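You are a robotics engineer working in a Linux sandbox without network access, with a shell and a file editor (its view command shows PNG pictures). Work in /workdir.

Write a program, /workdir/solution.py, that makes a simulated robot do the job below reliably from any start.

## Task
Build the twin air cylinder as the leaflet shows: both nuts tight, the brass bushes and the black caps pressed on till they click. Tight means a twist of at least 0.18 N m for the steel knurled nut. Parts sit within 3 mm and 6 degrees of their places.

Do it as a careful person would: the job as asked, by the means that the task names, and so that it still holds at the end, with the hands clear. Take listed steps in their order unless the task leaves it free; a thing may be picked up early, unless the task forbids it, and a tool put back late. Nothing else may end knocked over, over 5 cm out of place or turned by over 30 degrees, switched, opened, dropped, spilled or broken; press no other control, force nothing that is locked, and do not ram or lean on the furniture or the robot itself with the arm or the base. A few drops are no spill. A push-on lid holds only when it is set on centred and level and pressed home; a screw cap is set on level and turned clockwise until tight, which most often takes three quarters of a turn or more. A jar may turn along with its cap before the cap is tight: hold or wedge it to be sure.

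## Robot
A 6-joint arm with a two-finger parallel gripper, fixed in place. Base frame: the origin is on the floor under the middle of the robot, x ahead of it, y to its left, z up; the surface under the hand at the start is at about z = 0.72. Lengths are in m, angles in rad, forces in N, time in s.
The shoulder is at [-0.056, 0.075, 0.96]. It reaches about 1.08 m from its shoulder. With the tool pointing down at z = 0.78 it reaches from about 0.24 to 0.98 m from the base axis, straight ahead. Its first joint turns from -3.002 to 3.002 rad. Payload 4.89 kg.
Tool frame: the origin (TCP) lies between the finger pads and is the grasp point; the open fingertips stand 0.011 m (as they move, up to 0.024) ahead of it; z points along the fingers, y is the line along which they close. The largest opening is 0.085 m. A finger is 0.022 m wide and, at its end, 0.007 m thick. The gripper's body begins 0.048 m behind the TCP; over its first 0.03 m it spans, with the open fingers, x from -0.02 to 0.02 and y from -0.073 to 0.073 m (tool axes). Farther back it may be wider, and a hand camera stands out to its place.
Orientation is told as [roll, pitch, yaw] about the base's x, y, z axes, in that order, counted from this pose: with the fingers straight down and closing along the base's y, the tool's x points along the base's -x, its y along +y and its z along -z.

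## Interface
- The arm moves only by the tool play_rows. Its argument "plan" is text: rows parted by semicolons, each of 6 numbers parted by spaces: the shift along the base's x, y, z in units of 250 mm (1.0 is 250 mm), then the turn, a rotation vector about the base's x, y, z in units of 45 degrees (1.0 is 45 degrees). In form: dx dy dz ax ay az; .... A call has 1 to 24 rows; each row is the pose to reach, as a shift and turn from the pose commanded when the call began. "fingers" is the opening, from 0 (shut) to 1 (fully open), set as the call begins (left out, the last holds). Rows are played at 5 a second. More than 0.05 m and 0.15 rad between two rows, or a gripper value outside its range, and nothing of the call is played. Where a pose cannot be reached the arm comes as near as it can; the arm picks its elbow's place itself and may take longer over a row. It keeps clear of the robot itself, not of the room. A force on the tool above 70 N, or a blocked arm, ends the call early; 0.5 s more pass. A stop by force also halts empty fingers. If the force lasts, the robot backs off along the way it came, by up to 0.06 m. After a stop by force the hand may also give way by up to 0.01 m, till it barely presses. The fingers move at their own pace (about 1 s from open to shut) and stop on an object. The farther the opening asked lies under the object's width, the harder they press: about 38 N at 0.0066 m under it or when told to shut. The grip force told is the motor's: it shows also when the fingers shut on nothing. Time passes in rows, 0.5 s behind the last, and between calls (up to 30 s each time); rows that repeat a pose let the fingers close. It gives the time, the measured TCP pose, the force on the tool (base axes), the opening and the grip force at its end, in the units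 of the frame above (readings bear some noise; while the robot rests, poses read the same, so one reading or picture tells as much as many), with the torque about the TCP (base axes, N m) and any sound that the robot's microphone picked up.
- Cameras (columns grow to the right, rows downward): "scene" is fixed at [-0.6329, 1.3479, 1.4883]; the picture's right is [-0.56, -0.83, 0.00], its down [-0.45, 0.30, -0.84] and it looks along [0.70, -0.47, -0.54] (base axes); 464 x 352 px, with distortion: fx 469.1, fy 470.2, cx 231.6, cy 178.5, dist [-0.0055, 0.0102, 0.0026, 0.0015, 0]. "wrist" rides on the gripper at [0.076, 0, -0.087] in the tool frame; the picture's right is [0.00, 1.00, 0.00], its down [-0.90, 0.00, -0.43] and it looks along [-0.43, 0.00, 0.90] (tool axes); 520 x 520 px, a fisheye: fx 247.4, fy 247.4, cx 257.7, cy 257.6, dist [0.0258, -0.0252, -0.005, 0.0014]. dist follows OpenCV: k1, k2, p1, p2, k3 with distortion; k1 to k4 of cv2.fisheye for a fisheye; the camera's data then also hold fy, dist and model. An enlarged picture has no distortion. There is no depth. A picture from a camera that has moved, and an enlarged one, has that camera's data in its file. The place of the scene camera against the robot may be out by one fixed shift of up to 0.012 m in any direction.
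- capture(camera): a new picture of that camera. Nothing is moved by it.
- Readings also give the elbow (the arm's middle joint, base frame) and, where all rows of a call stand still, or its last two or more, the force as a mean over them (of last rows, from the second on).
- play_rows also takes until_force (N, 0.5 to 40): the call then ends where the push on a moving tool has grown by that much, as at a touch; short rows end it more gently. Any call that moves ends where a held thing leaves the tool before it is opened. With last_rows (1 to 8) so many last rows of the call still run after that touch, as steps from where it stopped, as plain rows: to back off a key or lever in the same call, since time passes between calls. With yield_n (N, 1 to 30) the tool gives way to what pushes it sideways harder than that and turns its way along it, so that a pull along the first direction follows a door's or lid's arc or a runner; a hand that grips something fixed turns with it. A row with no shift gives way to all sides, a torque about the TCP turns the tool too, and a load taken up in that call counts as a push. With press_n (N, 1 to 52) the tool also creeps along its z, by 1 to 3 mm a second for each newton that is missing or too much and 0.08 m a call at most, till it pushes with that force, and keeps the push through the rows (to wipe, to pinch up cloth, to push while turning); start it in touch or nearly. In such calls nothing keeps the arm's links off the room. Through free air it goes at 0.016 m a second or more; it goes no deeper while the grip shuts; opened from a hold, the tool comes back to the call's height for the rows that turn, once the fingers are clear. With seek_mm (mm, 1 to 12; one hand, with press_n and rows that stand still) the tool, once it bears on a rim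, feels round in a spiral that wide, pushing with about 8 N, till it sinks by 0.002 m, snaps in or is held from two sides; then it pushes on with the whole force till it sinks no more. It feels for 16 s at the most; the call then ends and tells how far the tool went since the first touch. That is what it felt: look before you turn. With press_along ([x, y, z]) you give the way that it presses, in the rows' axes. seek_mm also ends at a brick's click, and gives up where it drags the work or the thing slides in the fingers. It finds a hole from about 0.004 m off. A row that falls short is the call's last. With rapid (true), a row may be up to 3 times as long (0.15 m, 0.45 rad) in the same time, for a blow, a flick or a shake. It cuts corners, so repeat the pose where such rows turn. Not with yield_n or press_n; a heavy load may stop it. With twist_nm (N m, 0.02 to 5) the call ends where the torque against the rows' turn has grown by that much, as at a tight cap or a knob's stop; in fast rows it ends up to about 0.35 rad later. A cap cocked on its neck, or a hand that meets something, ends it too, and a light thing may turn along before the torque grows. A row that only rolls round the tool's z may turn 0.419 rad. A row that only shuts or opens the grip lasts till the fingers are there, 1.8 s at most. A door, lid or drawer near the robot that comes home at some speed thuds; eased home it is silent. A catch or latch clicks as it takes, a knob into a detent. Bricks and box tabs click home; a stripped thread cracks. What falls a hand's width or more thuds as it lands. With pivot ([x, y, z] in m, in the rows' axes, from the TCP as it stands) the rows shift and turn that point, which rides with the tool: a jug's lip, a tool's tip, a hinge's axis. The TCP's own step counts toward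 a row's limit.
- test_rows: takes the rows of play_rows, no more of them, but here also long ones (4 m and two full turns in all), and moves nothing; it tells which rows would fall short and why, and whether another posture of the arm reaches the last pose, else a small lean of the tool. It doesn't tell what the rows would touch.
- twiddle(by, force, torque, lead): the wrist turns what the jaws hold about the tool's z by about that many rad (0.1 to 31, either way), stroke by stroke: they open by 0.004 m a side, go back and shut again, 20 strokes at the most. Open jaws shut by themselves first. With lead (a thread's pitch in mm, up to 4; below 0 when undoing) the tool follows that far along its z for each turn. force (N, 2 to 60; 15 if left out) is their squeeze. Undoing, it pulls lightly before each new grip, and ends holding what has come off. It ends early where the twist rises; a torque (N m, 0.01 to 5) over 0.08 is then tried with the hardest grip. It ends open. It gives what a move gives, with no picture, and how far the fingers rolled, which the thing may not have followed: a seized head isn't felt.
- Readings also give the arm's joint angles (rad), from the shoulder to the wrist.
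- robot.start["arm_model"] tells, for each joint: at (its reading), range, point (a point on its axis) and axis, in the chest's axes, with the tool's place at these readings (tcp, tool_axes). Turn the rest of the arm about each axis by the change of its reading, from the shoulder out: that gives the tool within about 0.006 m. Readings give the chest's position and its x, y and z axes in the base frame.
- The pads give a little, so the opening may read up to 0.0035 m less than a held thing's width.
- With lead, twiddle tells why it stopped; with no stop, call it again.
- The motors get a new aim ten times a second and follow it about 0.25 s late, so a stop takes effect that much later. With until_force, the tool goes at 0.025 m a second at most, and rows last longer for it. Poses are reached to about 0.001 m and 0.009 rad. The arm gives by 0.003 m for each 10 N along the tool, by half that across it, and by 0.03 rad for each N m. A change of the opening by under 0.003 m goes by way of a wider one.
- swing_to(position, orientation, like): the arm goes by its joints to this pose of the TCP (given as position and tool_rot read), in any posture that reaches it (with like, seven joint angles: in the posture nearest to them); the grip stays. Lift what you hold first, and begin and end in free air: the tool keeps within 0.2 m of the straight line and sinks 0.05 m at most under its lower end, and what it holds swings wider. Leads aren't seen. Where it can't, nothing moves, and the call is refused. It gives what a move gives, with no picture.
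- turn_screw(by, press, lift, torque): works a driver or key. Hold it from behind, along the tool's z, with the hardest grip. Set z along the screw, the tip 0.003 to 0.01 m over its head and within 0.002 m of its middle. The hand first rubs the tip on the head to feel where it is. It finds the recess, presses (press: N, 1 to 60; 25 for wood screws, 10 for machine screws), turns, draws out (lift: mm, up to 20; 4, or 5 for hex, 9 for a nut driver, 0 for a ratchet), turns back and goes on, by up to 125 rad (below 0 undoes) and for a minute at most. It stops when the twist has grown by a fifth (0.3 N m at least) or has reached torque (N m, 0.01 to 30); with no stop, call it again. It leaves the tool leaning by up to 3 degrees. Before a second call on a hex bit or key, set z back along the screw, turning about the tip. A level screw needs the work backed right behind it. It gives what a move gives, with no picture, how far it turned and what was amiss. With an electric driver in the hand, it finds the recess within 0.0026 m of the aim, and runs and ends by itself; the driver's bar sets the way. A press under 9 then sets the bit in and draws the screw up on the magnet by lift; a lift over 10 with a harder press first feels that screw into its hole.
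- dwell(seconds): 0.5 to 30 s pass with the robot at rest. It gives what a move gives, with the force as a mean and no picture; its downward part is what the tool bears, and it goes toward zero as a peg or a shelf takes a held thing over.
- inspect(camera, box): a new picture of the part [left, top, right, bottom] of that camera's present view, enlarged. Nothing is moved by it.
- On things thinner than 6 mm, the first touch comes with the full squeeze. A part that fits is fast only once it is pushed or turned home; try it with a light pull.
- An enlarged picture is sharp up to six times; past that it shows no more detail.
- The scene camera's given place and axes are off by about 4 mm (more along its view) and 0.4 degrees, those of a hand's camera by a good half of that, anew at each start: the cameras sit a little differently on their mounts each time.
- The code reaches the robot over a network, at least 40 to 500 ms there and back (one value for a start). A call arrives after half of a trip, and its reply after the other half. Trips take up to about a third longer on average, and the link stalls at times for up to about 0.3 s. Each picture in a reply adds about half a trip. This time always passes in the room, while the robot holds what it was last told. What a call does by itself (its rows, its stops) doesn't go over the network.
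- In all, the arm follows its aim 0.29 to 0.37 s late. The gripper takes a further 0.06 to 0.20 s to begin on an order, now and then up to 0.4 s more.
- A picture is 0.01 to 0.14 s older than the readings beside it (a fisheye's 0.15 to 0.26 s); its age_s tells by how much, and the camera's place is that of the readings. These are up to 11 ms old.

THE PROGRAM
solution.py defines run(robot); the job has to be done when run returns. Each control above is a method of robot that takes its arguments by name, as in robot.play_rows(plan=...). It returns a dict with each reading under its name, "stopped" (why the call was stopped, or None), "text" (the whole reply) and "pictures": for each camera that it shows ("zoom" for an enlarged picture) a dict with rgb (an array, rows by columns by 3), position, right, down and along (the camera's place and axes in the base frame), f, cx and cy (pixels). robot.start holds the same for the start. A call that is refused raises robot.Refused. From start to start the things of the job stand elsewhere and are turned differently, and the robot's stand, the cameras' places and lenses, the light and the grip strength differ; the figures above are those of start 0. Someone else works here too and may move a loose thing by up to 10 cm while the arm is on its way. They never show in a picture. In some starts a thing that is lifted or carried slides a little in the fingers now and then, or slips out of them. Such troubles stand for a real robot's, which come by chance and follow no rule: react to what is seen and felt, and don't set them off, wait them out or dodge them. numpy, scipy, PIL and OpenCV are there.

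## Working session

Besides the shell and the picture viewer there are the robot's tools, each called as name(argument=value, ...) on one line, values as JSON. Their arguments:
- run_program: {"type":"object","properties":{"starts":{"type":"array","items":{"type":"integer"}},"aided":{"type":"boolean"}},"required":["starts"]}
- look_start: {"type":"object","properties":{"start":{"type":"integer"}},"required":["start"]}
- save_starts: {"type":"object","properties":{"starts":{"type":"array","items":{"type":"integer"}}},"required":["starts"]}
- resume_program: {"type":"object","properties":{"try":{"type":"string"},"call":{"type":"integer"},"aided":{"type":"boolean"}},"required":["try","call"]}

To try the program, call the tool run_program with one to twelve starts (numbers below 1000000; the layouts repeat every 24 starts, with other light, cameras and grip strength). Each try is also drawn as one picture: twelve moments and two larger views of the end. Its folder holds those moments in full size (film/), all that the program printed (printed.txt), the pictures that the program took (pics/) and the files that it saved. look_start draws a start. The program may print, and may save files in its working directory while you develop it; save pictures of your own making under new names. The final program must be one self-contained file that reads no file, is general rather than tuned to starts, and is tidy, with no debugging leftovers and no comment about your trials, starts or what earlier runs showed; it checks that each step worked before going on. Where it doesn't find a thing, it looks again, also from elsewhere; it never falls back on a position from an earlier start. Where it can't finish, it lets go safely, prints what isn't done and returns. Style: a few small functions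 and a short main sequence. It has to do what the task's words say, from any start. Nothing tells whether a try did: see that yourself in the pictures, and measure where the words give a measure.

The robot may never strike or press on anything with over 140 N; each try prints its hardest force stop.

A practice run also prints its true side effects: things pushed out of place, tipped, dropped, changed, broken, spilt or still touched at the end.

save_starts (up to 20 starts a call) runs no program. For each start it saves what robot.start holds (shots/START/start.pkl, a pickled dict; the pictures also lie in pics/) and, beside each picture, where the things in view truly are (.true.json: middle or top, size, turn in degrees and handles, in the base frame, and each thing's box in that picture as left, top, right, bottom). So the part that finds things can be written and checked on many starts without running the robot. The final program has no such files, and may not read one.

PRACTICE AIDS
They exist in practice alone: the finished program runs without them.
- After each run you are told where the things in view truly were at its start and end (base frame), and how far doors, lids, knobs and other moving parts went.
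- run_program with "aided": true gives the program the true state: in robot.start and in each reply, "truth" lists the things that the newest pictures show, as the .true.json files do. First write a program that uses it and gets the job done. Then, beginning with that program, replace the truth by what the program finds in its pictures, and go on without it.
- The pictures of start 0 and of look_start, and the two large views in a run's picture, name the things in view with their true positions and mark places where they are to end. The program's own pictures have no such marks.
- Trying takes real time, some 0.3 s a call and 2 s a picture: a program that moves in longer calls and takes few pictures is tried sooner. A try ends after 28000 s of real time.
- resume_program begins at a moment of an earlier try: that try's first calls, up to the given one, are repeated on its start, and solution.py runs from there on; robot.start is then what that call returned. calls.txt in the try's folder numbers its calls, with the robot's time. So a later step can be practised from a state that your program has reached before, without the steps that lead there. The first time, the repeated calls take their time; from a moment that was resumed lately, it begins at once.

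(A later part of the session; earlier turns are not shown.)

```bash
cd /workdir && cat src/c_arm.py src/d_bench.py
```

```text
# ---------------------------------------------------------------- the arm

class Linkage:
    """The arm's links, to tell beforehand whether a pose is reached and where the links then are."""

    def __init__(self, start):
        model = start["arm_model"]
        point, axis = 1000 * np.array(model["point"]), np.array(model["axis"])
        self.shoulder = 1000 * np.array(start["chest position"]) + point[0]
        self.upper = norm(np.cross(point[3] - point[1], axis[1]))
        self.fore = norm(np.cross(point[4] - point[3], axis[1]))
        self.side = (point[5] - point[0]) @ axis[1]
        self.wrist = abs((point[6] - point[5]) @ axis[5])
        self.hand = (1000 * np.array(model["tcp"]) - point[5]) @ axis[6]

    def solve(self, pose):
        """The reach to spare, the first and last joints' angles and the links as (end, end, radius)."""
        centre = pose[:3, 3] - self.hand * pose[:3, 2]
        x, y, _ = centre - self.shoulder
        pan = np.arctan2(y, x) - np.arcsin(min(1, self.side / np.hypot(x, y)))
        ahead, left = spin(pan)[:3, :2].T
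        link = unit(np.cross(pose[:3, 2], left))
        roll = np.arctan2(pose[:3, 1] @ link, -pose[:3, 0] @ link)
        wrist = centre - self.wrist * link - self.side * left
        span = wrist - self.shoulder
        bend = (self.upper ** 2 + span @ span - self.fore ** 2) / (2 * self.upper * norm(span))
        rise = np.arctan2(span[2], span @ ahead) + np.arccos(np.clip(bend, -1, 1))
        elbow = self.shoulder + self.upper * (np.cos(rise) * ahead + np.sin(rise) * UP)
        aside = self.side * left
        links = [(self.shoulder + aside, elbow + aside, 54), (elbow + aside, elbow, 66), (elbow, wrist, 44),
                 (wrist - 15 * left, wrist + aside, 46), (wrist + aside - 20 * link, centre, 46),
                 (centre - 20 * pose[:3, 2], centre + 90 * pose[:3, 2], 46)]
        return min(self.upper + self.fore - norm(span), span @ ahead - 150), pan, roll, links

    def roll(self, pose):
        return self.solve(pose)[2]

    def drawn_in(self, pose, spare):
        """The pose, shifted toward the robot as far as is needed to have that much reach to spare."""
        inward = unit((self.shoulder - pose[:3, 3]) * (1, 1, 0))
        shifted = (frame(distance * inward) @ pose for distance in range(0, 500, 5))
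        return next((nearer for nearer in shifted if self.solve(nearer)[0] > spare), pose)

    def between(self, start, end, step=40):
        """Poses along the straight way, turning the way that the last joint allows."""
        ends = []
        for pose in (start, end):
            _, pan, roll, _ = self.solve(pose)
            yaw = pan - roll + wrapped(heading(pose @ DOWNWARD) - pan + roll)
            ends.append(np.r_[pose[:3, 3], turn_between(spin(yaw) @ DOWNWARD, pose), yaw])
        change = ends[1] - ends[0]
        count = int(max(norm(change[:3]) / step, (norm(change[3:6]) + abs(change[6])) / 0.14)) + 1
        return [frame(row[:3], row[3:6]) @ spin(row[6]) @ DOWNWARD for row in np.linspace(*ends, count + 1)[1:]]


class Arm:
    """The robot's controls. It keeps the measured pose and the commanded one (the aim)."""

    def __init__(self, robot):
        self.robot, self.links = robot, Linkage(robot.start)
        self.lens = robot.start["pictures"]["wrist"]
        self.clicked = False
        self.note(robot.start)
        self.mount = inv(self.pose) @ camera_pose(self.lens)
        self.told_axes = self.mount[:3, :3]

    def note(self, reply, goal=None):
        """Takes in a reply; tells whether the move ended at the push or twist that it was to end at."""
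        turn = Rotation.from_euler("xyz", reply["tool_rot"]).as_rotvec()
        self.pose = self.aim = frame(1000 * np.array(reply["position"]), turn) @ DOWNWARD
        self.opening, self.joints = 1000 * reply["grip_width"], reply["joint angles"]
        self.force = np.array(reply.get("mean force", reply["wrist_force"]))
        heard, stopped = str(reply.get("heard")), reply.get("stopped")
        self.clicked = "pop" not in heard and (self.clicked or "snap" in heard or "click" in heard)
        if stopped and "asked" not in stopped:
            raise Trouble(stopped)
        if not stopped and goal is not None and norm((goal - self.pose)[:3, 3]) < 5:
            self.aim = goal
        return bool(stopped)

    def play(self, poses, opening=None, **options):
        if opening is not None:
            options["fingers"] = float(np.clip(opening / 85, 0, 1))
        for first in range(0, len(poses), 24):
            batch = poses[first:first + 24]
            if first and self.aim is not poses[first - 1]:
                self.move(poses[first - 1])
            rows = [np.r_[(pose - self.aim)[:3, 3] / 250, turn_between(self.aim, pose) / (np.pi / 4)] for pose in batch]
            plan = "; ".join(" ".join(f"{number:.6f}" for number in row) for row in rows)
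            if self.note(self.robot.play_rows(plan=plan, **options), None if "press_n" in options else batch[-1]):
                return True
        return False

    def move(self, pose, step=40, **options):
        return self.play(self.links.between(self.aim, pose, step), **options)

    def lift(self, height):
        self.move(raised(self.aim, height), 14)

    def settle(self, pose):
        """Takes up a pose that is close by, whatever the aim was before."""
        angles = Rotation.from_matrix((pose @ DOWNWARD)[:3, :3]).as_euler("xyz")
        self.note(self.robot.swing_to(position=(pose[:3, 3] / 1000).tolist(), orientation=angles.tolist(),
                                      like=self.joints), pose)

    def lower(self, pose, force=7):
        """Moves slowly to the pose; tells whether it got there without meeting anything."""
        self.play([self.aim] * 3)
        free = self.force
        for _ in range(5):
            if not self.move(pose, 5, until_force=force):
                return True
            self.play([raised(self.aim, -1)] * 4)
            if norm(self.force - free) > 1.5:
                break
        return False

    def grip(self, opening):
        self.play([self.aim], opening)

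    def press(self, force, rows):
        """Pushes down; returns how far the tool sank."""
        before = self.pose
        self.play([self.aim] * rows, press_n=force, press_along=[0, 0, -1])
        return (before - self.pose)[2, 3]

    def look(self, points=None, margin=8):
        """A picture of the hand's camera, enlarged around the points if some are given."""
        if points is None:
            picture = self.robot.capture(camera="wrist")["pictures"]["wrist"]
        else:
            size = min(self.lens["rgb"].shape[:2])
            pixels = np.clip(project(self.lens, apply(inv(self.pose @ self.mount), points)), 0, size)
            half = np.clip(np.ptp(pixels, axis=0).max() / 2 + margin, size / 12, size / 3)
            middle = np.clip((pixels.min(0) + pixels.max(0)) / 2, half, size - half)
            box = np.r_[middle - half, middle + half].round().tolist()
            picture = self.robot.inspect(camera="wrist", box=box)["pictures"]["zoom"]
        self.pose = self.pose.copy()
        self.pose[:3, :3] = camera_pose(picture)[:3, :3] @ self.told_axes.T
        return View(picture, self.pose @ self.mount, [(hand_shape(round(self.opening) + 1), self.pose)])


# ---------------------------------------------------------------- the bench

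class Bench:
    """What is known of the things on the table, and what the hand holds."""

    def __init__(self, robot):
        self.arm = Arm(robot)
        self.table = 720.0
        self.leaflet, self.base, self.rack = Thing(LEAFLET), Thing(BASE), Thing(RACK)
        self.parts = [Thing(kind, seat=seat) for kind in PARTS for seat in kind.seats]
        self.held, self.hold = None, None       # the thing in the hand and its pose in the tool frame
        self.footprints = []
        picture = robot.start["pictures"]["scene"]
        self.scene = View(picture, camera_pose(picture))
        along, eye = self.scene.pose[:3, 2:].T
        self.centre = eye + along * (self.table - eye[2]) / along[2]

    def all(self, kind):
        return [part for part in self.parts if part.kind is kind]

    def known(self, but=None):
        return [thing for thing in (self.leaflet, self.base, self.rack, *self.parts)
                if thing.pose is not None and thing is not but]

    def missing(self):
        return [thing for thing in (self.base, self.rack, *self.parts) if thing.pose is None and not thing.fitted]

    def obstacles(self, but=None):
        return np.vstack([np.zeros((0, 3))] + [thing.skin for thing in self.known(but)])

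    def seat(self, part):
        return self.base.pose @ frame((part.seat, 0, part.kind.level))

    def set_base(self, pose):
        self.base.pose = pose
        for part in self.parts:
            if part.fitted:
                part.pose = None if pose is None else self.seat(part)

    def on_table(self, place):
        """Whether the place lies well between things that were seen to stand on the table."""
        outline = cv2.convexHull(np.float32(np.vstack(self.footprints)[:, :2]))
        return cv2.pointPolygonTest(outline, tuple(map(float, place[:2])), True) > 25

    def room(self, tools, opening, obstacles, least=0, loaded=False):
        """The smallest gap that arm, hand and load keep at these tool poses; negative out of reach."""
        hand, room = hand_shape(round(opening)), 30
        for tool in tools:
            spare, _, roll, links = self.arm.links.solve(tool)
            heights = apply(tool, hand.corners)[:, 2] - self.table
            if spare < 4 or abs(roll) > 2.92 or heights.min() < 1.5:
                return -99
            near = obstacles[norm(obstacles - apply(tool, (0, 0, -40)), axis=1) < 210]
            gaps = [hand.gap(apply(inv(tool), near)), heights[hand.corners[:, 2] < -30] - 5]
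            gaps += [link_gap(link, obstacles, self.table) - 12 for link in links]
            if loaded:
                gaps.append(self.held.bulk.gap(apply(inv(tool @ self.hold), near)))
            room = np.hstack(gaps).min(initial=room)
            if room < least:
                break
        return room

    def lowest(self, tool):
        """The height over the table of the fingertips or of what they hold."""
        load = apply(tool @ self.hold, self.held.bulk.skin)[:, 2] if self.held else []
        return np.min(load, initial=tool[2, 3] - 28) - self.table

    def way(self, goal, opening):
        """The corners of a clear way up, across and down to the goal."""
        links, obstacles, ends = self.arm.links, self.obstacles(self.held), (self.arm.aim, goal)

        def room(tools, least):
            return self.room(tools, opening, obstacles, least, bool(self.held))

        first, last = (min(11, room([end], -99) - 1) for end in ends)
        for height, spare in product(range(105, 380, 20), (6, 50, 110)):
            up, over = (links.drawn_in(raised(end, max(0, height - self.lowest(end))), spare) for end in ends)
            legs = ((up, over, 12), (over, goal, last), (ends[0], up, first))
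            if all(room(links.between(start, end, 15), least) >= least for start, end, least in legs):
                return [ends[0], up, over, goal]
        raise Trouble("there is no clear way for the arm")

    def travel(self, goal, opening=None):
        corners = self.way(goal, max(opening or 0, self.arm.opening))
        legs = [self.arm.links.between(start, end) + [end] for start, end in zip(corners, corners[1:])
                if not np.allclose(start, end)]
        self.arm.play(sum(legs, []) + [goal], opening)
        self.check_hold()

    def holding(self):
        return bool(self.held) and abs(self.arm.opening - self.held.kind.width) < 4

    def check_hold(self):
        if self.held and not self.holding():
            raise Trouble(f"the {self.held.kind.name} is not in the fingers")

    def look(self, points=None, margin=8):
        view = self.arm.look(points, margin)
        if self.held:
            self.held.pose = self.arm.pose @ self.hold
        return view

    def check(self, thing, slack):
        """Looks whether the thing is about where it should be, and corrects its pose."""
        return locate(thing, self.look(thing.skin, 14), slack, self.known())


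def link_gap(link, obstacles, table):
    start, end, radius = link
    low = min(start[2], end[2]) - radius
    offsets = obstacles[obstacles[:, 2] > low - 45] - start
    along = np.clip(offsets @ (end - start) / norm(end - start) ** 2, 0, 1)
    return (norm(offsets - along[:, None] * (end - start), axis=1) - radius).min(initial=low - table)


# ---------------------------------------------------------------- finding things

def slack_on_table(thing, distance):
    turns = not thing.round or abs(thing.pose[2, 2]) < 0.5
    return distance, distance, 0, 0, 0, turns * 2 * distance / np.ptp(thing.shape.skin, axis=0).max()


def find_leaflet(bench):
    guesses = Chart(bench.scene, bench.centre, 816).guesses(LEAFLET, frame(turn=(np.pi / 3, 0, 0)))
    guesses = [guess for _, guess in guesses if norm(guess.pose[:3, 3] - bench.centre) < 560][:6]
    if guesses:
        best = max(guesses, key=lambda guess: locate(guess, bench.scene, slack_on_table(guess, 12), enough=0) or 0)
        bench.leaflet.pose = best.pose


def vantage(bench, place, yaw):
    """The tool pose with the camera high over the place."""
    links = bench.arm.links
    over = frame(np.r_[place[:2], bench.table + 350], (bearing(place - links.shoulder) + yaw) * UP)
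    return links.drawn_in(over @ DOWNWARD @ frame((-bench.arm.mount[0, 3], 0, 0)), 25)


def vantages(bench):
    """Two passes over the table, along different arcs round the robot."""
    shoulder = bench.arm.links.shoulder
    middle = bearing(bench.centre - shoulder)
    side = 1 if wrapped(bearing(bench.arm.pose[:3, 3] - shoulder) - middle) > 0 else -1
    for radius, yaw, angles in ((740, 1.57, np.linspace(0.6, -0.6, 5)), (620, -1.57, np.linspace(-0.8, 0.8, 6)),
                                (860, -2.4, np.linspace(0.7, -0.7, 6))):
        for angle in angles:
            yield vantage(bench, shoulder + apply(spin(middle + side * angle), (radius, 0, 0)), yaw)


def is_new(bench, guess, view):
    """Whether a thing of this kind is missing, and no known thing explains what is seen there."""
    eye, middle = view.pose[:3, 3], apply(guess.pose, (0.9 if guess.upright else 0.5) * guess.height * UP)
    behind = eye + (middle - eye) * (eye[2] - bench.table) / (eye[2] - middle[2]) + ring(0, 7, 0, 6)[0]
    return any(thing.kind is guess.kind for thing in bench.missing()) and not any(
        (thing.shape.gap(apply(inv(thing.pose), guess.skin)) < -4).any()
        or thing.shape.hides(apply(inv(thing.pose), behind), apply(inv(thing.pose), eye)).mean() > 0.4
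        for thing in bench.known())


def likeness(bench, guess, view):
    share = locate(guess, view, slack_on_table(guess, 6), bench.known(), enough=0.5)
    return share if share and guess.kind.colour in ("any", view.colour(guess)) else 0


def adopt(bench, guess, view):
    thing = next(thing for thing in bench.missing() if thing.kind is guess.kind)
    thing.pose, thing.view = guess.pose, view
    bench.footprints.append(thing.skin)
    bench.set_base(bench.base.pose)


def scan(bench, fallen):
    """Takes a wide picture, then a close one of each place where a missing thing may be."""
    wide = bench.look()
    if bench.leaflet.pose is not None and wide.shows(bench.leaflet.skin).mean() > 0.3:
        locate(bench.leaflet, wide, (36, 36, 0, 0, 0, 0.04))
    chart = Chart(wide, np.r_[wide.pose[:2, 3], bench.table], 408)
    ranked = [(score + (not guess.round), guess) for kind in dict.fromkeys(thing.kind for thing in bench.missing())
              if fallen or kind is not ROD for rest in ways_to_rest(kind, fallen)
              for score, guess in chart.guesses(kind, rest) if guess.round or kind.colour in ("any", wide.colour(guess))]
    guesses = [guess for _, guess in sorted(ranked, key=lambda pair: -pair[0])]
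    while guesses:
        batch = [guesses.pop(0)]
        if is_new(bench, batch[0], wide):
            view = bench.look(batch[0].skin)
            batch += [guess for guess in guesses if view.shows(guess.skin).all() and is_new(bench, guess, wide)]
            shares = {guess: likeness(bench, guess, view) for guess in batch}
            for guess in sorted(batch, key=shares.get, reverse=True):
                if shares[guess] > 0.5 + 0.15 * guess.round and is_new(bench, guess, view):
                    adopt(bench, guess, view)
            guesses = [guess for guess in guesses if guess not in batch]
    scan_rack(bench, wide)


def scan_rack(bench, wide):
    for hole in RACK_HOLES if bench.rack.pose is not None else ():
        guess, rods = Thing(ROD, bench.rack.pose @ frame((hole, 0, 5))), [rod.pose for rod in bench.all(ROD)]
        if any(pose is None for pose in rods) and all(pose is None or apart(pose, guess.pose) > 20 for pose in rods):
            if wide.shows(guess.skin).all():
                view = bench.look(guess.skin)
                if locate(guess, view, (3, 3, 0, 0, 0, 0), bench.known(), enough=0.45):
                    adopt(bench, guess, view)


def search(bench, near=None):
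    """Looks for what is missing: first round a place, if one is given, then all over the table."""
    close_by = [] if near is None else [vantage(bench, near + (shift, shift, 0), yaw)
                                        for shift, yaw in ((0, 1.57), (60, 0.3), (-60, -1.57))]
    for count, pose in enumerate(close_by + list(vantages(bench))):
        if bench.missing():
            bench.travel(pose, None if bench.held else 85)
            scan(bench, fallen=near is not None or count > 10)
    if bench.missing():
        raise Trouble("not found: " + ", ".join(thing.kind.name for thing in bench.missing()))


def calibrate(bench):
    """Looks at the base from several sides to learn how the camera sits and how high the table is."""
    arm, base, obstacles, views = bench.arm, bench.base, bench.obstacles(), []
    for yaw, lean, aside, distance in ((2.2, 0, 60, 190), (1.0, 0.35, 0, 210), (-0.2, 0, -60, 190),
                                       (-1.2, -0.3, 0, 220), (-2.1, 0, 0, 190)):
        facing = frame(base.pose[:3, 3], (bearing(base.pose[:3, 3]) + yaw) * UP) @ tilt(lean) @ DOWNWARD
        poses = (arm.links.drawn_in(facing @ frame((0, aside, -distance - more)), 15 + more / 2) for more in range(0, 160, 30))
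        pose = next((pose for pose in poses if bench.room([pose], 85, obstacles) > 18), None)
        if pose is not None:
            bench.travel(pose, 85)
            views.append(bench.look(base.skin))
            if not locate(Thing(BASE, base.pose), views[-1], (9, 9, 4, 0, 0, 0.04), bench.known(base), enough=0.4):
                raise Lost(base)
    correction, share = fit_mount(base, views, bench.known())
    if share < 0.4:
        raise Lost(base)
    arm.mount, rise = arm.mount @ correction, base.pose[2, 3] - bench.table
    bench.table += rise
    for thing in bench.known(base):
        thing.pose = raised(thing.pose, rise)
        if thing.view:
            corrected = View(thing.view.picture, thing.view.pose @ correction)
            locate(thing, corrected, slack_on_table(thing, 8), bench.known(), enough=0.45)
```

```bash
cd /workdir && cat src/e_steps.py
```

```text
# ---------------------------------------------------------------- picking up and putting down

@dataclass
class Grasp:
    tool: np.ndarray
    opening: float
    hold: np.ndarray                # the thing's pose in the tool frame once the fingers have shut
    drop: float                     # the length of the way down to it
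    via: np.ndarray = None          # where to put the thing down for a better grasp


def grasp_of(bench, thing, yaw, lean, skew=0, offset=0):
    """A grasp that leans about its closing line; a skew one turns the thing as the fingers shut."""
    kind, pose = thing.kind, thing.pose
    anchor = apply(pose, kind.grip * UP)
    if not thing.upright:
        anchor = apply(pose, np.clip((kind.grip + thing.height) / 2, 18.5, 60) * UP)
        anchor[2] = max(bench.table + 2.5, anchor[2] - 9)
    if thing.round and abs(pose[2, 2]) > 0.5:
        pose = about(frame(anchor), spin(yaw + np.pi / 2 - bearing(pose[:3, 1]))) @ pose
    pad = frame(anchor, yaw * UP) @ frame((offset, 0, 11 * (abs(np.sin(lean)) + np.cos(lean))))
    hand = tilt(lean) @ DOWNWARD @ frame((0, 0, 11 - fingertip(kind.width)))
    opening = min(85, kind.width / np.cos(skew) + 28 * abs(np.tan(skew)) + 14)
    return Grasp(pad @ spin(skew) @ hand, opening, inv(pad @ hand) @ pose, thing.skin[:, 2].max() - anchor[2] + 22)


def grasp_styles(thing):
    """Leans, skews and offsets along the thing, the simplest first."""
    plate = thing.kind in (HEAD, YOKE)
    skews = (0, 0.2, 0.4, 0.6, 0.8)[:4 + (thing.kind is YOKE)] if plate else [0]
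    offsets = (0, 20) if plate else [0] if thing.upright else (0, 7)
    styles = sorted(product((0, 0.1, 0.2, 0.32, 0.45, 0.58, 0.7, 0.87), skews, offsets), key=lambda style: np.dot(style, (1, 2, 0.02)))
    return [list(product(*({-size, size} for size in style))) for style in styles]


def ease(bench, tool, drop, opening, obstacles, roll=None):
    """How good it is to come down to this tool pose: much room and little turning; negative if there is no room."""
    room = bench.room([raised(tool, height) for height in spaced(0, drop, 15)], opening, obstacles, 1.5)
    turn = bench.arm.links.roll(tool) - (bench.arm.joints[-1] if roll is None else roll)
    return -1 if room < 1.5 else min(room, 14) + 0.4 * (6 - abs(turn))


def free_place(bench, thing, hold):
    """A pose well within reach for the thing: standing, or lying if it is upside down now."""
    obstacles, links = bench.obstacles(thing), bench.arm.links
    spots = [spot for spot in lattice(np.r_[bench.centre[:2], bench.table], 600, 30).reshape(-1, 3)
             if bench.on_table(spot) and links.solve(frame(spot + 100 * UP) @ DOWNWARD)[0] > 60]
    wanted = 70 + np.ptp(thing.shape.skin[:, 0]) / 2
    spots.sort(key=lambda spot: norm(spot - thing.middle) / 8 - min(wanted, norm((obstacles - spot)[:, :2], axis=1).min()))
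    rests = [resting(thing.kind, tilt(angle)) for angle in ([0] if slant(thing.pose) < 2.3 else [-np.pi / 2, np.pi / 2])]
    for spot in spots[:12]:
        poses = [frame(spot, yaw * UP) @ rest for yaw in ALL_ROUND for rest in rests]
        merits = [ease(bench, pose @ inv(hold), 60, thing.kind.width + 14, obstacles) for pose in poses]
        if max(merits) > 8:
            return poses[np.argmax(merits)]
    return None


def plan_grasp(bench, thing):
    yaws = bearing(thing.pose[:3, 1]) - np.pi / 2 * (thing.kind is not BASE)
    yaws += ALL_ROUND if thing.round and abs(thing.pose[2, 2]) > 0.5 else EITHER_WAY
    own = thing.skin[norm((thing.skin - thing.middle)[:, :2], axis=1) > 55]
    obstacles = np.vstack([bench.obstacles(thing), own])
    for styles in grasp_styles(thing):
        grasps = [grasp_of(bench, thing, yaw, *style) for yaw in yaws for style in styles]
        merits = [ease(bench, grasp.tool, grasp.drop, grasp.opening, obstacles) for grasp in grasps]
        for index in np.argsort(merits)[::-1][:min(8, np.count_nonzero(np.array(merits) > 0))]:
            grasp = grasps[index]
            if thing.upright and abs(styles[0][0]) <= 0.35 * (thing.kind in (ROD, BASE)) and styles[0][1:] == (0, 0):
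                return grasp
            grasp.via = free_place(bench, thing, grasp.hold)
            if grasp.via is not None:
                return grasp
    raise Trouble(f"the {thing.kind.name} cannot be grasped where it is")


def pick_up(bench, thing):
    arm, grasp, planned = bench.arm, plan_grasp(bench, thing), thing.pose
    bench.travel(raised(grasp.tool, grasp.drop), grasp.opening)
    if not bench.check(thing, slack_on_table(thing, 6)):
        raise Lost(thing)
    tool = thing.pose @ inv(planned) @ grasp.tool
    arm.settle(raised(tool, grasp.drop - 15))
    if not arm.lower(tool) and (arm.pose - tool)[2, 3] > 2:
        raise Lost(thing)
    arm.grip(0)
    bench.held, bench.hold = thing, inv(arm.pose) @ tool @ grasp.hold
    bench.hold[1, 3] = 0
    bench.check_hold()
    return grasp


def measure_hold(bench, also=()):
    """Looks how the thing sits in the fingers; the picture also covers the points given."""
    arm, thing = bench.arm, bench.held
    view = bench.look(np.vstack([apply(arm.pose @ bench.hold, thing.shape.skin), *also]), 12)
    pads = arm.pose @ frame((0, 0, 13))
    for slack in ((2, 0.5, 2, 0.005, 0.03, 0.005), (7, 0.5, 9, 0.005, 0.2, 0.005), (12, 0.5, 16, 0.005, 0.6, 0.005)):
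        if (locate(thing, view, slack, axes=pads, enough=0.45) or 0) > 0.7:
            break
    bench.hold = inv(arm.pose) @ thing.pose
    return view


def let_go(bench, height):
    arm, thing = bench.arm, bench.held
    arm.grip(thing.kind.width + 9)
    bench.held = None
    arm.lift(max(5, height - bench.lowest(arm.aim)))


def put_down(bench, pose):
    arm, thing = bench.arm, bench.held
    bench.travel(raised(pose, 30) @ inv(bench.hold))
    measure_hold(bench)
    arm.move(raised(pose, 10) @ inv(bench.hold), 10)
    for _ in range(5):
        if arm.press(5, 3) < 1:
            break
    thing.pose = pose
    let_go(bench, thing.skin[:, 2].max() - bench.table + 15)


def take(bench, part):
    """Picks the part up as it is needed, by way of the table if it is far off or has fallen over."""
    for _ in range(5):
        grasp = pick_up(bench, part)
        bench.arm.lift(grasp.drop)
        if grasp.via is None:
            return
        put_down(bench, grasp.via)
    raise Trouble(f"no good grasp of the {part.kind.name} was found")


def workable(bench, pose):
    """Whether the upright hand can work all over a base that stands so."""
    facing = spin(bearing(pose[:3, 3])) @ DOWNWARD
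    places = [*product(BORES, [0], (100, 280)), *product(TIES, [0], (150, 215))]
    obstacles = bench.obstacles()
    high = obstacles[obstacles[:, 2] > bench.table + 170]
    return bench.room([frame(place) @ facing for place in apply(pose, places)], 40, high) > 10


def bring_base_near(bench):
    arm, base, obstacles = bench.arm, bench.base, bench.obstacles(bench.base)
    if workable(bench, base.pose):
        return
    for height, shift in product((0, 36), sorted(lattice((0, 0, 0), 240, 12).reshape(-1, 3), key=norm)):
        way = [raised(frame(part) @ base.pose, height) for part in spaced(0.2 * shift, shift, 10)] + [frame(shift) @ base.pose]
        if (workable(bench, frame(shift - 8 * unit(shift)) @ base.pose) and bench.on_table(way[-1][:3, 3])
                and all(base.bulk.gap(apply(inv(pose), obstacles)).min() > 8 for pose in way)):
            grasp = pick_up(bench, base)
            low = arm.pose
            for pose in (raised(low, height + 4), raised(frame(shift) @ low, height + 4), frame(shift) @ low):
                arm.move(pose, 6)
            bench.set_base(way[-1])
            let_go(bench, grasp.drop + 10)
            if not bench.check(base, slack_on_table(base, 8)):
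                raise Lost(base)
            return
    raise Trouble("there is no free place within reach for the base")


# ---------------------------------------------------------------- fitting

PITCH = 1.25
SLEEVE_RELEASE = 102        # a sleeve is let go once its foot is inside the barrel
THREAD_START = 128.5        # a nut rests here before it is turned


def check_assembly(bench):
    """Corrects the assembly's pose by its topmost plate."""
    head = bench.all(HEAD)[0]
    plate = head if head.fitted else bench.base
    share = bench.check(plate, slack_on_table(plate, 4))
    if share:
        bench.set_base(raised(plate.pose, -plate.kind.level))
    return share


def over_seat(bench, part, hold, depth, roll=None):
    """The turn of the part on its seat that leaves the hand the most room."""
    turns = [spin(yaw) for yaw in (ALL_ROUND if part.round else EITHER_WAY)]
    seat, obstacles = raised(bench.seat(part), depth - part.kind.level), bench.obstacles(part)
    return max(turns, key=lambda turn: ease(bench, seat @ turn @ inv(hold), part.kind.entry + 35 - depth,
                                            part.kind.width + 9, obstacles, roll))


def line_up(bench, part, depth):
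    """Brings the held part just over the place where it goes in."""
    arm, kind = bench.arm, part.kind
    turn = over_seat(bench, part, bench.hold, depth, -2.4 if kind is NUT else None)
    bench.travel(raised(bench.seat(part) @ turn, kind.entry - kind.level + 35) @ inv(bench.hold))
    if check_assembly(bench) == 0 and kind is BARREL:
        raise Lost(bench.base)
    guide = {ROD: BARREL, SLEEVE: ROD, BUSH: ROD, YOKE: ROD, CAP: ROD}.get(kind)
    guides = [other for other in bench.all(guide) if part.seat in (0, other.seat)]
    view = measure_hold(bench, [other.skin[other.shape.skin[:, 2] > other.height - 25] for other in guides])
    shifts = [(other.pose - bench.seat(other))[:3, 3] for other in guides
              if locate(other, view, (3, 3, 0, 0, 0, 0), bench.known())]
    goal = frame(np.mean(shifts or [np.zeros(3)], axis=0)) @ raised(bench.seat(part) @ turn, kind.entry - kind.level)
    arm.move(raised(goal, 9) @ inv(bench.hold), 15)
    for height in (4, 5.5, 4, 5.5):
        arm.settle(raised(goal, height) @ inv(bench.hold))
        if apart(arm.pose @ bench.hold, goal) < 0.6:
            break


def height_held(bench):
    bench.check_hold()
    return (bench.arm.pose @ bench.hold)[2, 3] - bench.table


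def sink(bench, part, depth):
    """Lets the held part down with a light push till it rests at that depth."""
    for _ in range(12):
        left = height_held(bench) - depth
        if part.kind is SLEEVE and left < 2:
            return
        if bench.arm.press(8 if part.kind is HEAD else 6, int(np.clip(left / 2.4 - 1, 2, 24))) < 0.7:
            break
    if abs(height_held(bench) - depth) > 2.5:
        raise Trouble(f"the {part.kind.name} stopped {height_held(bench) - depth:.1f} mm over its seat")


def press_till_click(bench, part):
    for force in (12, 20):
        if not bench.arm.clicked:
            bench.arm.press(force, 5)
            bench.arm.press(2, 10)
    if not bench.arm.clicked:
        raise Trouble(f"the {part.kind.name} did not click")


def start_thread(bench):
    arm = bench.arm
    axis = frame((arm.pose @ bench.hold)[:3, 3])
    arm.play([about(axis, spin(-angle)) @ arm.aim for angle in spaced(0.14, 3, 0.14)], press_n=5, twist_nm=0.15)


def check_seated(bench, part, depth):
    """Looks at the part that was let go: a sleeve must have sunk out of sight, all else must be in place."""
    bench.arm.play([bench.arm.aim])
    part.pose = expected = raised(bench.seat(part), depth - part.kind.level)
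    seen = bench.check(part, (3, 3, 4, 0, 0, 0.03 * (not part.round)))
    if part.kind is not SLEEVE and (not seen or norm((part.pose - expected)[:3, 3]) > 3):
        raise Lost(part)
    if part.kind in (BUSH, CAP) and not bench.arm.clicked:
        raise Trouble(f"the {part.kind.name} came loose again")


def fit(bench, part):
    depth = {SLEEVE: SLEEVE_RELEASE, NUT: THREAD_START}.get(part.kind, part.kind.level)
    if not bench.held:
        take(bench, part)
    line_up(bench, part, depth)
    bench.arm.clicked = False
    sink(bench, part, depth)
    if part.kind in (BUSH, CAP):
        press_till_click(bench, part)
    if part.kind is NUT:
        start_thread(bench)
    part.pose = bench.arm.pose @ bench.hold
    let_go(bench, 140 if part.kind is BARREL else 182)
    check_seated(bench, part, depth)
    if part.kind is NUT:
        run_down(bench, part)
    part.fitted = True
    bench.set_base(bench.base.pose)


# ---------------------------------------------------------------- the nuts

def nut_grasp(bench, nut, roll):
    tool = frame(nut.pose[:3, 3] + 32 * UP) @ DOWNWARD
    return tool @ spin(roll - bench.arm.links.roll(tool))


def nut_gap(bench, nut):
    """How far the nut is seen to be over the head."""
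    if not bench.check(nut, (2, 2, 3, 0, 0, 0)):
        raise Lost(nut)
    return (nut.pose - bench.seat(nut))[2, 3]


def reach_for_nut(bench, nut):
    tool = nut_grasp(bench, nut, np.clip(bench.arm.joints[-1], -2.7, 2.7))
    bench.travel(raised(tool, 55), NUT.width + 8)
    nut_gap(bench, nut)
    tool[:3, 3] = nut_grasp(bench, nut, 0)[:3, 3]
    bench.arm.move(raised(tool, 22), 15)
    bench.arm.settle(raised(tool, 16))
    if not bench.arm.lower(tool):
        raise Trouble("the fingers do not get round the nut")


def stroke(bench, nut, turn, step, opening, **options):
    """Winds the open hand back, shuts it and turns the nut clockwise; tells whether the twist rose."""
    arm, start = bench.arm, nut_grasp(bench, nut, -2.7)
    arm.play([start @ spin(angle) for angle in spaced(arm.links.roll(arm.aim) + 2.7, 0, 0.4)], rapid=True)
    arm.grip(opening)
    return arm.play([raised(arm.aim @ spin(angle), -PITCH * angle / (2 * np.pi)) for angle in spaced(0, turn, step)[1:]], **options)


def run_down(bench, nut):
    """Screws the nut down to the head, but no further: one nut alone would lever the head up."""
    reach_for_nut(bench, nut)
    for _ in range(14):
        gap = nut_gap(bench, nut)
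        if gap < 0.45:
            bench.arm.lift(60)
            return
        push = {"press_n": 5} if gap > 7 else {}
        stroke(bench, nut, min(5.4, (gap - 0.15) * 2 * np.pi / PITCH), 0.4, NUT.width - 4, twist_nm=0.15, **push)
        bench.arm.grip(NUT.width + 5)
    raise Trouble("the nut does not run down its thread")


def tighten(bench, nut):
    arm = bench.arm
    reach_for_nut(bench, nut)
    for _ in range(6):
        tight = stroke(bench, nut, 2.4, 0.1, 0, twist_nm=0.23)
        if tight:
            arm.play([arm.aim @ spin(angle) for angle in spaced(0.05, 0.35, 0.05)])
        arm.grip(NUT.width + 5)
        if tight and abs(nut_gap(bench, nut)) < 1.5:
            arm.lift(60)
            return
    raise Trouble("the nut does not get tight")


# ---------------------------------------------------------------- the job

def recover(bench, trouble):
    """Backs off, and looks for whatever was lost."""
    arm, lost = bench.arm, getattr(trouble, "thing", None)
    near = lost.middle if lost else arm.pose[:3, 3]
    if bench.held and not bench.holding():
        lost, bench.held = bench.held, None
    if not bench.held:
        arm.grip(arm.opening + 6)
    clear = raised(arm.pose, max(5, 185 - bench.lowest(arm.pose)))
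    arm.move(arm.links.drawn_in(clear, 6), 10)
    if lost is bench.base:
        bench.set_base(None)
    elif lost and not lost.fitted:
        lost.pose = None
    search(bench, near)


def persist(bench, step, *arguments):
    """Does the step, and recovers and tries again if it goes wrong."""
    for tries_left in range(5, -1, -1):
        try:
            return step(bench, *arguments)
        except (Trouble, bench.arm.robot.Refused) as trouble:
            if not tries_left:
                raise
            print(f"Trying again: {trouble}")
            recover(bench, trouble)


def withdraw(bench):
    """Puts down what the hand still holds and takes the hand clear."""
    if bench.holding():
        bench.held.pose = bench.arm.pose @ bench.hold
        place = free_place(bench, bench.held, bench.hold)
        if place is not None:
            put_down(bench, place)
    bench.held = None
    bench.arm.grip(bench.arm.opening + 6)
    clear = raised(bench.arm.aim, max(0, 240 - bench.lowest(bench.arm.aim)))
    bench.travel(bench.arm.links.drawn_in(clear, 60))


def run(robot):
    bench, tight = Bench(robot), False
    try:
        find_leaflet(bench)
        search(bench)
        persist(bench, calibrate)
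        persist(bench, bring_base_near)
        for kind in PARTS:
            for part in bench.all(kind):
                persist(bench, fit, part)
            if kind is NUT:
                first, second = bench.all(NUT)
                for nut in (second, first, second):
                    persist(bench, tighten, nut)
                tight = True
        print("The cylinder is built.")
    except (Trouble, robot.Refused) as trouble:
        undone = [part.kind.name for part in bench.parts if not part.fitted] + ["tightening the nuts"] * (not tight)
        print(f"Stopped: {trouble}. Not done: {', '.join(undone)}.")
    try:
        withdraw(bench)
    except (Trouble, robot.Refused) as trouble:
        print(f"The hand may not be clear: {trouble}")
```

```bash
cd /workdir && cat dev/off.py dev/plan.py dev/dbg.py dev/common.py dev/b.sh dev/mont.py; ls runs; ls runs/015_start0; cat shots/17/pics/*scene*.true.json | head -c 2500
```

```text
import os,sys,glob,json,pickle,time
os.environ['OMP_NUM_THREADS']='1'
for _f in sorted(glob.glob('/workdir/src/*.py')): exec(compile(open(_f).read(),_f,'exec'))
np.set_printoptions(precision=2,suppress=True,linewidth=200)
KN={k.name.split()[-1]:k for k in PARTS+(BASE,)}
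def truth(s):
    T={}
    for f in glob.glob(f'/workdir/shots/{s%24}/pics/*.true.json'):
        J=json.load(open(f)); J=J if isinstance(J,list) else J['things']
        for t in J: T[(t['name'],tuple(t['centre']))]=t
    out=[]
    for t in T.values():
        k=t['name'].split()[-1]; y=np.radians(t['yaw'])
        if k in KN and k!='leaflet': out.append(Thing(KN[k],frame(np.r_[t['centre'][:2],t['foot_top_z'][0]]*1000,y*UP)@frame((0,9*(k=='base'),0))))
    a,b=[t.pose[:3,3] for t in out if t.kind is ROD]
    out.append(Thing(RACK,frame(np.r_[(a+b)[:2]/2,720],np.arctan2(*(a-b)[1::-1])*UP)))
    return out
def start_of(s): return pickle.load(open(f'/workdir/shots/{s}/start.pkl','rb'))
def survey_views(s):
    S,log=pickle.load(open(f'/workdir/runs/015_start{s}/log.pkl','rb'))
    return [View(p,pose@m,[(hand_shape(86),pose)]) for p,pose,m,*_ in log]
def montage(ims,cols,path='/tmp/m.png',scale=1):
    h,w=ims[0].shape[:2]; ims=[cv2.resize(np.uint8(i),(int(w*scale),int(h*scale)),interpolation=cv2.INTER_AREA if scale<1 else cv2.INTER_CUBIC) for i in ims]
    while len(ims)%cols: ims.append(ims[0]*0)
    cv2.imwrite(path,np.vstack([np.hstack(ims[i:i+cols]) for i in range(0,len(ims),cols)])[...,::-1])
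# offline dry run of the planner on the true layouts
exec(open('/workdir/dev/off.py').read())
L=pickle.load(open('/workdir/dev/leaf.pkl','rb'))
for s_,c,y in ((0,(106,389),173),(12,(370,-254),93),(23,(376,7),95)): L[s_]=frame((*c,720),np.radians(y)*UP)@frame((0,-96.5,0),(np.pi/3,0,0))
class R: Refused=ZeroDivisionError
def sim(s,T=None):
    r=R(); r.start=start_of(s%24); b=Bench(r); arm=b.arm; b.leaflet.pose=L[s%24]; out=[]
    for t in T or truth(s): adopt(b,t,None)
    def go(p,o=None,plan=True):
        if plan:
            w=b.way(p,max(o or 0,arm.opening))
            if b.lowest(w[1])>260 and b.lowest(w[1])>b.lowest(w[0])+1: out.append('high%d'%b.lowest(w[1]))
        arm.aim=arm.pose=p; arm.joints=[arm.links.roll(p)]; arm.opening=o or arm.opening
    def pick(bench,t):
        g=plan_grasp(b,t); go(raised(g.tool,g.drop),g.opening); b.held,b.hold=t,g.hold; arm.opening=t.kind.width
        lean=np.pi-slant(g.tool); m=ease(b,g.tool,g.drop,g.opening,b.obstacles(t))
        if lean>.01 or m<8: out.append('%s r%d lean%.2f%s skew%.1f off%.0f m%.0f'%(t.kind.name[-6:],norm((t.middle-arm.links.shoulder)[:2]),lean,'u' if g.tool[2,0]>0 else 'd',norm(turn_between(t.pose,g.tool@g.hold)) if not t.round else 0,norm((apply(g.tool,(0,0,12))-t.middle)[:2]),m))
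        return g
    global pick_up,let_go
    pick_up=pick; arm.move=lambda *a,**k:0; b.check=lambda *a:1
    def let_go(bench,h): b.held=None
    try:
        p0=b.base.pose; bring_base_near(b)
        if apart(p0,b.base.pose): out.append('BASE moved %.0f'%apart(p0,b.base.pose)); go(b.base.pose@inv(p0)@arm.aim,plan=False)
        for t in b.parts:
            while (g:=pick(b,t)).via is not None:
                go(raised(g.via,30)@inv(b.hold)); t.pose=g.via; b.held=None; go(raised(arm.aim,max(0,t.skin[:,2].max()-720+15-b.lowest(arm.aim))),t.kind.width+9,False)
            k=t.kind; depth={SLEEVE:SLEEVE_RELEASE,NUT:THREAD_START}.get(k,k.level); turn=over_seat(b,t,b.hold,depth,-2.4 if k is NUT else None)
            low=raised(b.seat(t)@turn,depth-k.level)@inv(b.hold); m=ease(b,low,k.entry+35-depth,k.width+9,b.obstacles(t))
            if m<4: out.append('%s seat m%.0f'%(k.name,m))
            go(raised(low,k.entry+35-depth)); b.held=None; t.fitted=True; b.set_base(b.base.pose); go(raised(low,(140 if k is BARREL else 182)-b.lowest(low)),k.width+9,False)
    except Trouble as e: out.append('FAIL '+str(e)+' '+(t.kind.name))
    return out
if __name__=='__main__':
  for s in map(int,sys.argv[1:]):
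    t0=time.time(); o=sim(s); print(s,'%.0fs'%(time.time()-t0),'; '.join(o),flush=True)

# ======== dev hooks
import pickle, time, sys, os
np.set_printoptions(precision=2,suppress=True,linewidth=200)
_N=[0]; _CALLS=[0]
def _overlay(tag,things,view,others=()):
    im=cv2.resize(np.ascontiguousarray(view.picture['rgb'][...,::-1]),None,fx=1.5,fy=1.5,interpolation=cv2.INTER_CUBIC)
    for t in things:
        P=view.edges(t,others)[0]
        if len(P):
            for u in view.project(apply(t.pose,P)): cv2.circle(im,tuple(np.int32((u*1.5+.25)*8)),8,(0,0,255) if t.kind!='yoke' else (0,255,0),-1,cv2.LINE_AA,3)
    _N[0]+=1; cv2.putText(im,'%d %s'%(_N[0],tag),(5,25),0,.8,(255,0,255),2)
    cv2.imwrite('f%03d.jpg'%_N[0],im,[1,85])
def _p(pose): return '%s tilt %s yaw %.2f'%(pose[:3,3],(pose[:2,2]*1000).round(0),np.degrees(heading(pose)))
_KNOWN={'stopped','text','clock','position','tool_rot','wrist_force','torque','grip_width','gripper_force','joint angles','elbow','chest position','chest axes','pictures','truth','arm_model','mean force',"joints allow a turn about the tool's z of",'stops so far'}
def _show(arm,tag):
    r=arm.reply
    print('  ',tag,'#%d t%.0f'%(_CALLS[0],r['clock']),arm.pose[:3,3],r['tool_rot'],'F',arm.force,'T',r['torque'],'w%.1f'%arm.opening,{k:v for k,v in r.items() if k not in _KNOWN} or '')
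class _Proxy:
    def __init__(s,r): s._r=r; s.start=r.start; s.Refused=r.Refused; s.truth=r.start.get('truth')
    def __getattr__(s,n):
        f=getattr(s._r,n)
        def g(**k):
            _CALLS[0]+=1; r=f(**k)
            if r.get('truth') and r.get('pictures'): s.truth=r['truth']
            return r
        return g
def _truth(T):
    out=[]
    for t in T:
        k=t['name'].split()[-1]; y=np.radians(t['yaw'])
        if k in SHAPES and k!='leaflet': out.append(Thing(k,frame(np.r_[t['centre'][:2],t['foot_top_z'][0]]*1000,y*UP)@frame((0,9*(k=='base'),0))))
    return out
def setup(robot,path):
    global arm,T,get,base,table,by,built,ROBOT
    S=pickle.load(open('/workdir/runs/%s/state.pkl'%path,'rb'))
    now=robot.start; ROBOT=robot=_Proxy(robot); robot.start=S['start']; arm=Arm(robot); arm.note(now); arm.aim=arm.pose; arm.mount=S['mount']
    T=[Thing(k,p,f) for k,p,f in S['T']]; get=lambda k:[t for t in T if t.kind==k]; base=get('base')[0]; table=base.pose[2,3]; by=wrapped(2*heading(base.pose))/2; built=[t for t in T if t.fitted]
    return robot
def save(): pickle.dump(dict(start=ROBOT.start,mount=arm.mount,T=[(t.kind,t.pose,t in built) for t in T]),open('state.pkl','wb'))
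def hop(pose,h=1000,**k):
    a=arm.aim.copy(); a[2,3]=h; b=pose.copy(); b[2,3]=h
    arm.play(arm.links.between(arm.aim,a)+arm.links.between(a,b)+arm.links.between(b,pose)+[pose],**k)
def pick(t,gz,w,yaw):
    t.pose=frame(np.r_[t.pose[:2,3],table+5*(t.kind=='rod')],yaw*UP); G=frame(gz*UP)@DOWNWARD
    hop(raised(t.pose@G,t.height-gz+45),950,opening=w+16); v=arm.look(t.skin,12)
    snap(t,v,np.array((6,6,0,0,0,0 if t.round else .05))); s=fit(t,[v],(3,3,0,0,0,0 if t.round else .05)); print(t.kind,'seen',round(s,2),_p(t.pose)); _overlay('pick',[t],v)
    arm.settle(raised(t.pose@G,t.height-gz+35)); arm.shift(-(t.height-gz+35)*UP,5,until_force=6); arm.grip(0); _show(arm,'grip')
    held=inv(arm.pose)@t.pose; print('   expect',_p(DOWNWARD@held)); return held
def inhand(t,held,gz,extra=()):
    t.pose=arm.pose@held; v=arm.look(np.vstack([t.skin,*extra])); t.pose=arm.pose@held
    s=fit(t,[v],(3,1,3,.02,.1,0 if t.round else .02),pivot=(gz-12)*UP); held=inv(arm.pose)@t.pose; print('   held',round(s,2),_p(DOWNWARD@held)); return held,v
def align(goal,held):
    p=goal@inv(held); arm.move(raised(p,3))
    for i in range(5):
        arm.settle(raised(p,i%2)); e=(arm.pose@held-goal)[:3,3]; print('   align',e,(turn_between(goal,arm.pose@held)*1e3).round(),end='')
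        if norm(e[:2])<.35: break
        p=frame(-.7*e*(1,1,0))@p
    print()
def rel(held,seat): return (arm.pose@held-seat)[:3,3]
def tr(*ks): print('   truth',[(t['name'].split()[-1],t['centre'],t['yaw'],t['tilt']) for t in ROBOT.truth if t['name'].split()[-1] in ks])
cd /workdir; cat src/a_shapes.py src/b_vision.py src/c_arm.py dev/dbg.py dev/common.py dev/$1 > solution.py; python3 -c "import solution"
import cv2, numpy as np, sys
def mont(files, cols, out, scale=1.0):
    ims=[cv2.imread(f) if isinstance(f,str) else f for f in files]
    h=max(i.shape[0] for i in ims); w=max(i.shape[1] for i in ims)
    rows=(len(ims)+cols-1)//cols
    M=np.zeros((rows*h,cols*w,3),np.uint8)
    for k,i in enumerate(ims):
        M[(k//cols)*h:(k//cols)*h+i.shape[0],(k%cols)*w:(k%cols)*w+i.shape[1]]=i
    if scale!=1: M=cv2.resize(M,None,fx=scale,fy=scale,interpolation=cv2.INTER_AREA if scale<1 else cv2.INTER_CUBIC)
    cv2.imwrite(out,M)
if __name__=='__main__':
    mont(sys.argv[4:],int(sys.argv[2]),sys.argv[1],float(sys.argv[3]))
003_start1
004_start1
005_start6
006_start6
007_start6
008_start6
009_start6
010_start6
011_start6
012_start6
013_start6
014_start6
015_start0
015_start1
015_start12
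015_start14
015_start17
015_start2
015_start3
015_start5
calls.txt
film
film.png
log.pkl
pics
printed.txt
solution.py
{"time_s": 0.0, "things": [{"name": "cylinder base", "centre": [0.705, 0.413, 0.785], "size": [0.19, 0.076, 0.13], "yaw": 62.0, "tilt": 0, "foot_top_z": [0.72, 0.85], "box": [214, 147, 264, 211]}, {"name": "blue cylinder head", "centre": [1.02, 0.423, 0.73], "size": [0.19, 0.042, 0.02], "yaw": -85.0, "tilt": 0, "foot_top_z": [0.72, 0.74], "box": [333, 178, 352, 226]}, {"name": "red yoke", "centre": [0.863, 0.094, 0.726], "size": [0.084, 0.026, 0.012], "yaw": 86.0, "tilt": 0, "foot_top_z": [0.72, 0.732], "box": [272, 265, 287, 295]}, {"name": "cylinder barrel", "centre": [0.863, 0.388, 0.765], "size": [0.03, 0.03, 0.09], "yaw": -29.0, "tilt": 0, "foot_top_z": [0.72, 0.81], "box": [285, 180, 298, 208]}, {"name": "piston rod", "centre": [0.611, 0.661, 0.803], "size": [0.025, 0.025, 0.156], "yaw": -45.0, "tilt": 0, "foot_top_z": [0.725, 0.881], "box": [225, 104, 231, 138]}, {"name": "white stop sleeve", "centre": [0.482, 0.788, 0.735], "size": [0.022, 0.022, 0.03], "yaw": -80.0, "tilt": 0, "foot_top_z": [0.72, 0.75], "box": [199, 111, 205, 121]}, {"name": "cylinder barrel", "centre": [0.554, 0.573, 0.765], "size": [0.03, 0.03, 0.09], "yaw": -142.0, "tilt": 0, "foot_top_z": [0.72, 0.81], "box": [202, 132, 212, 158]}, {"name": "piston rod", "centre": [0.661, 0.612, 0.803], "size": [0.025, 0.025, 0.156], "yaw": -45.0, "tilt": 0, "foot_top_z": [0.725, 0.881], "box": [236, 114, 242, 148]}, {"name": "white stop sleeve", "centre": [0.513, 0.737, 0.735], "size": [0.022, 0.022, 0.03], "yaw": -108.0, "tilt": 0, "foot_top_z": [0.72, 0.75], "box": [203, 119, 210, 129]}, {"name": "steel knurled nut", "centre": [0.615, 0.201, 0.73], "size": [0.028, 0.028, 0.02], "yaw": 156.0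, "tilt": 0, "foot_top_z": [0.72, 0.74], "box": [193, 230, 203, 240]}, {"name": "brass guide bush", "centre": [0.665, 0.224, 0.732], "size": [0.025, 0.025, 0.024], "yaw": 71.0, "tilt": 0, "foot_top_z": [0.72, 0.744], "box": [213, 226, 221, 237]}, {"name": "black buffer cap", "centre": [0.699, 0.27, 0.729], "size": [0.022, 0.022, 0.019], "yaw": -53.0, "tilt": 0, "foot_top_z": [0.72, 0.739], "box": [228, 218, 235, 227]}, {"name": "steel knurled nut", "centre": [0.747, 0.284, 0.73], "size": [0.028, 0.028, 0.02], "yaw": -138.0, "tilt": 0, "foot_top_z": [0.72, 0.74], "box": [243, 215, 253, 226]}, {"name": "brass guide bush", "centre": [0.843, 0.574, 0.732], "size": [0.025, 0.025, 0.024], "yaw": 161.0, "tilt": 0, "foot_top_z": [0.72, 0.744], "box": [286, 158, 294, 167]}, {"name": "black buffer cap", "centre": 
```

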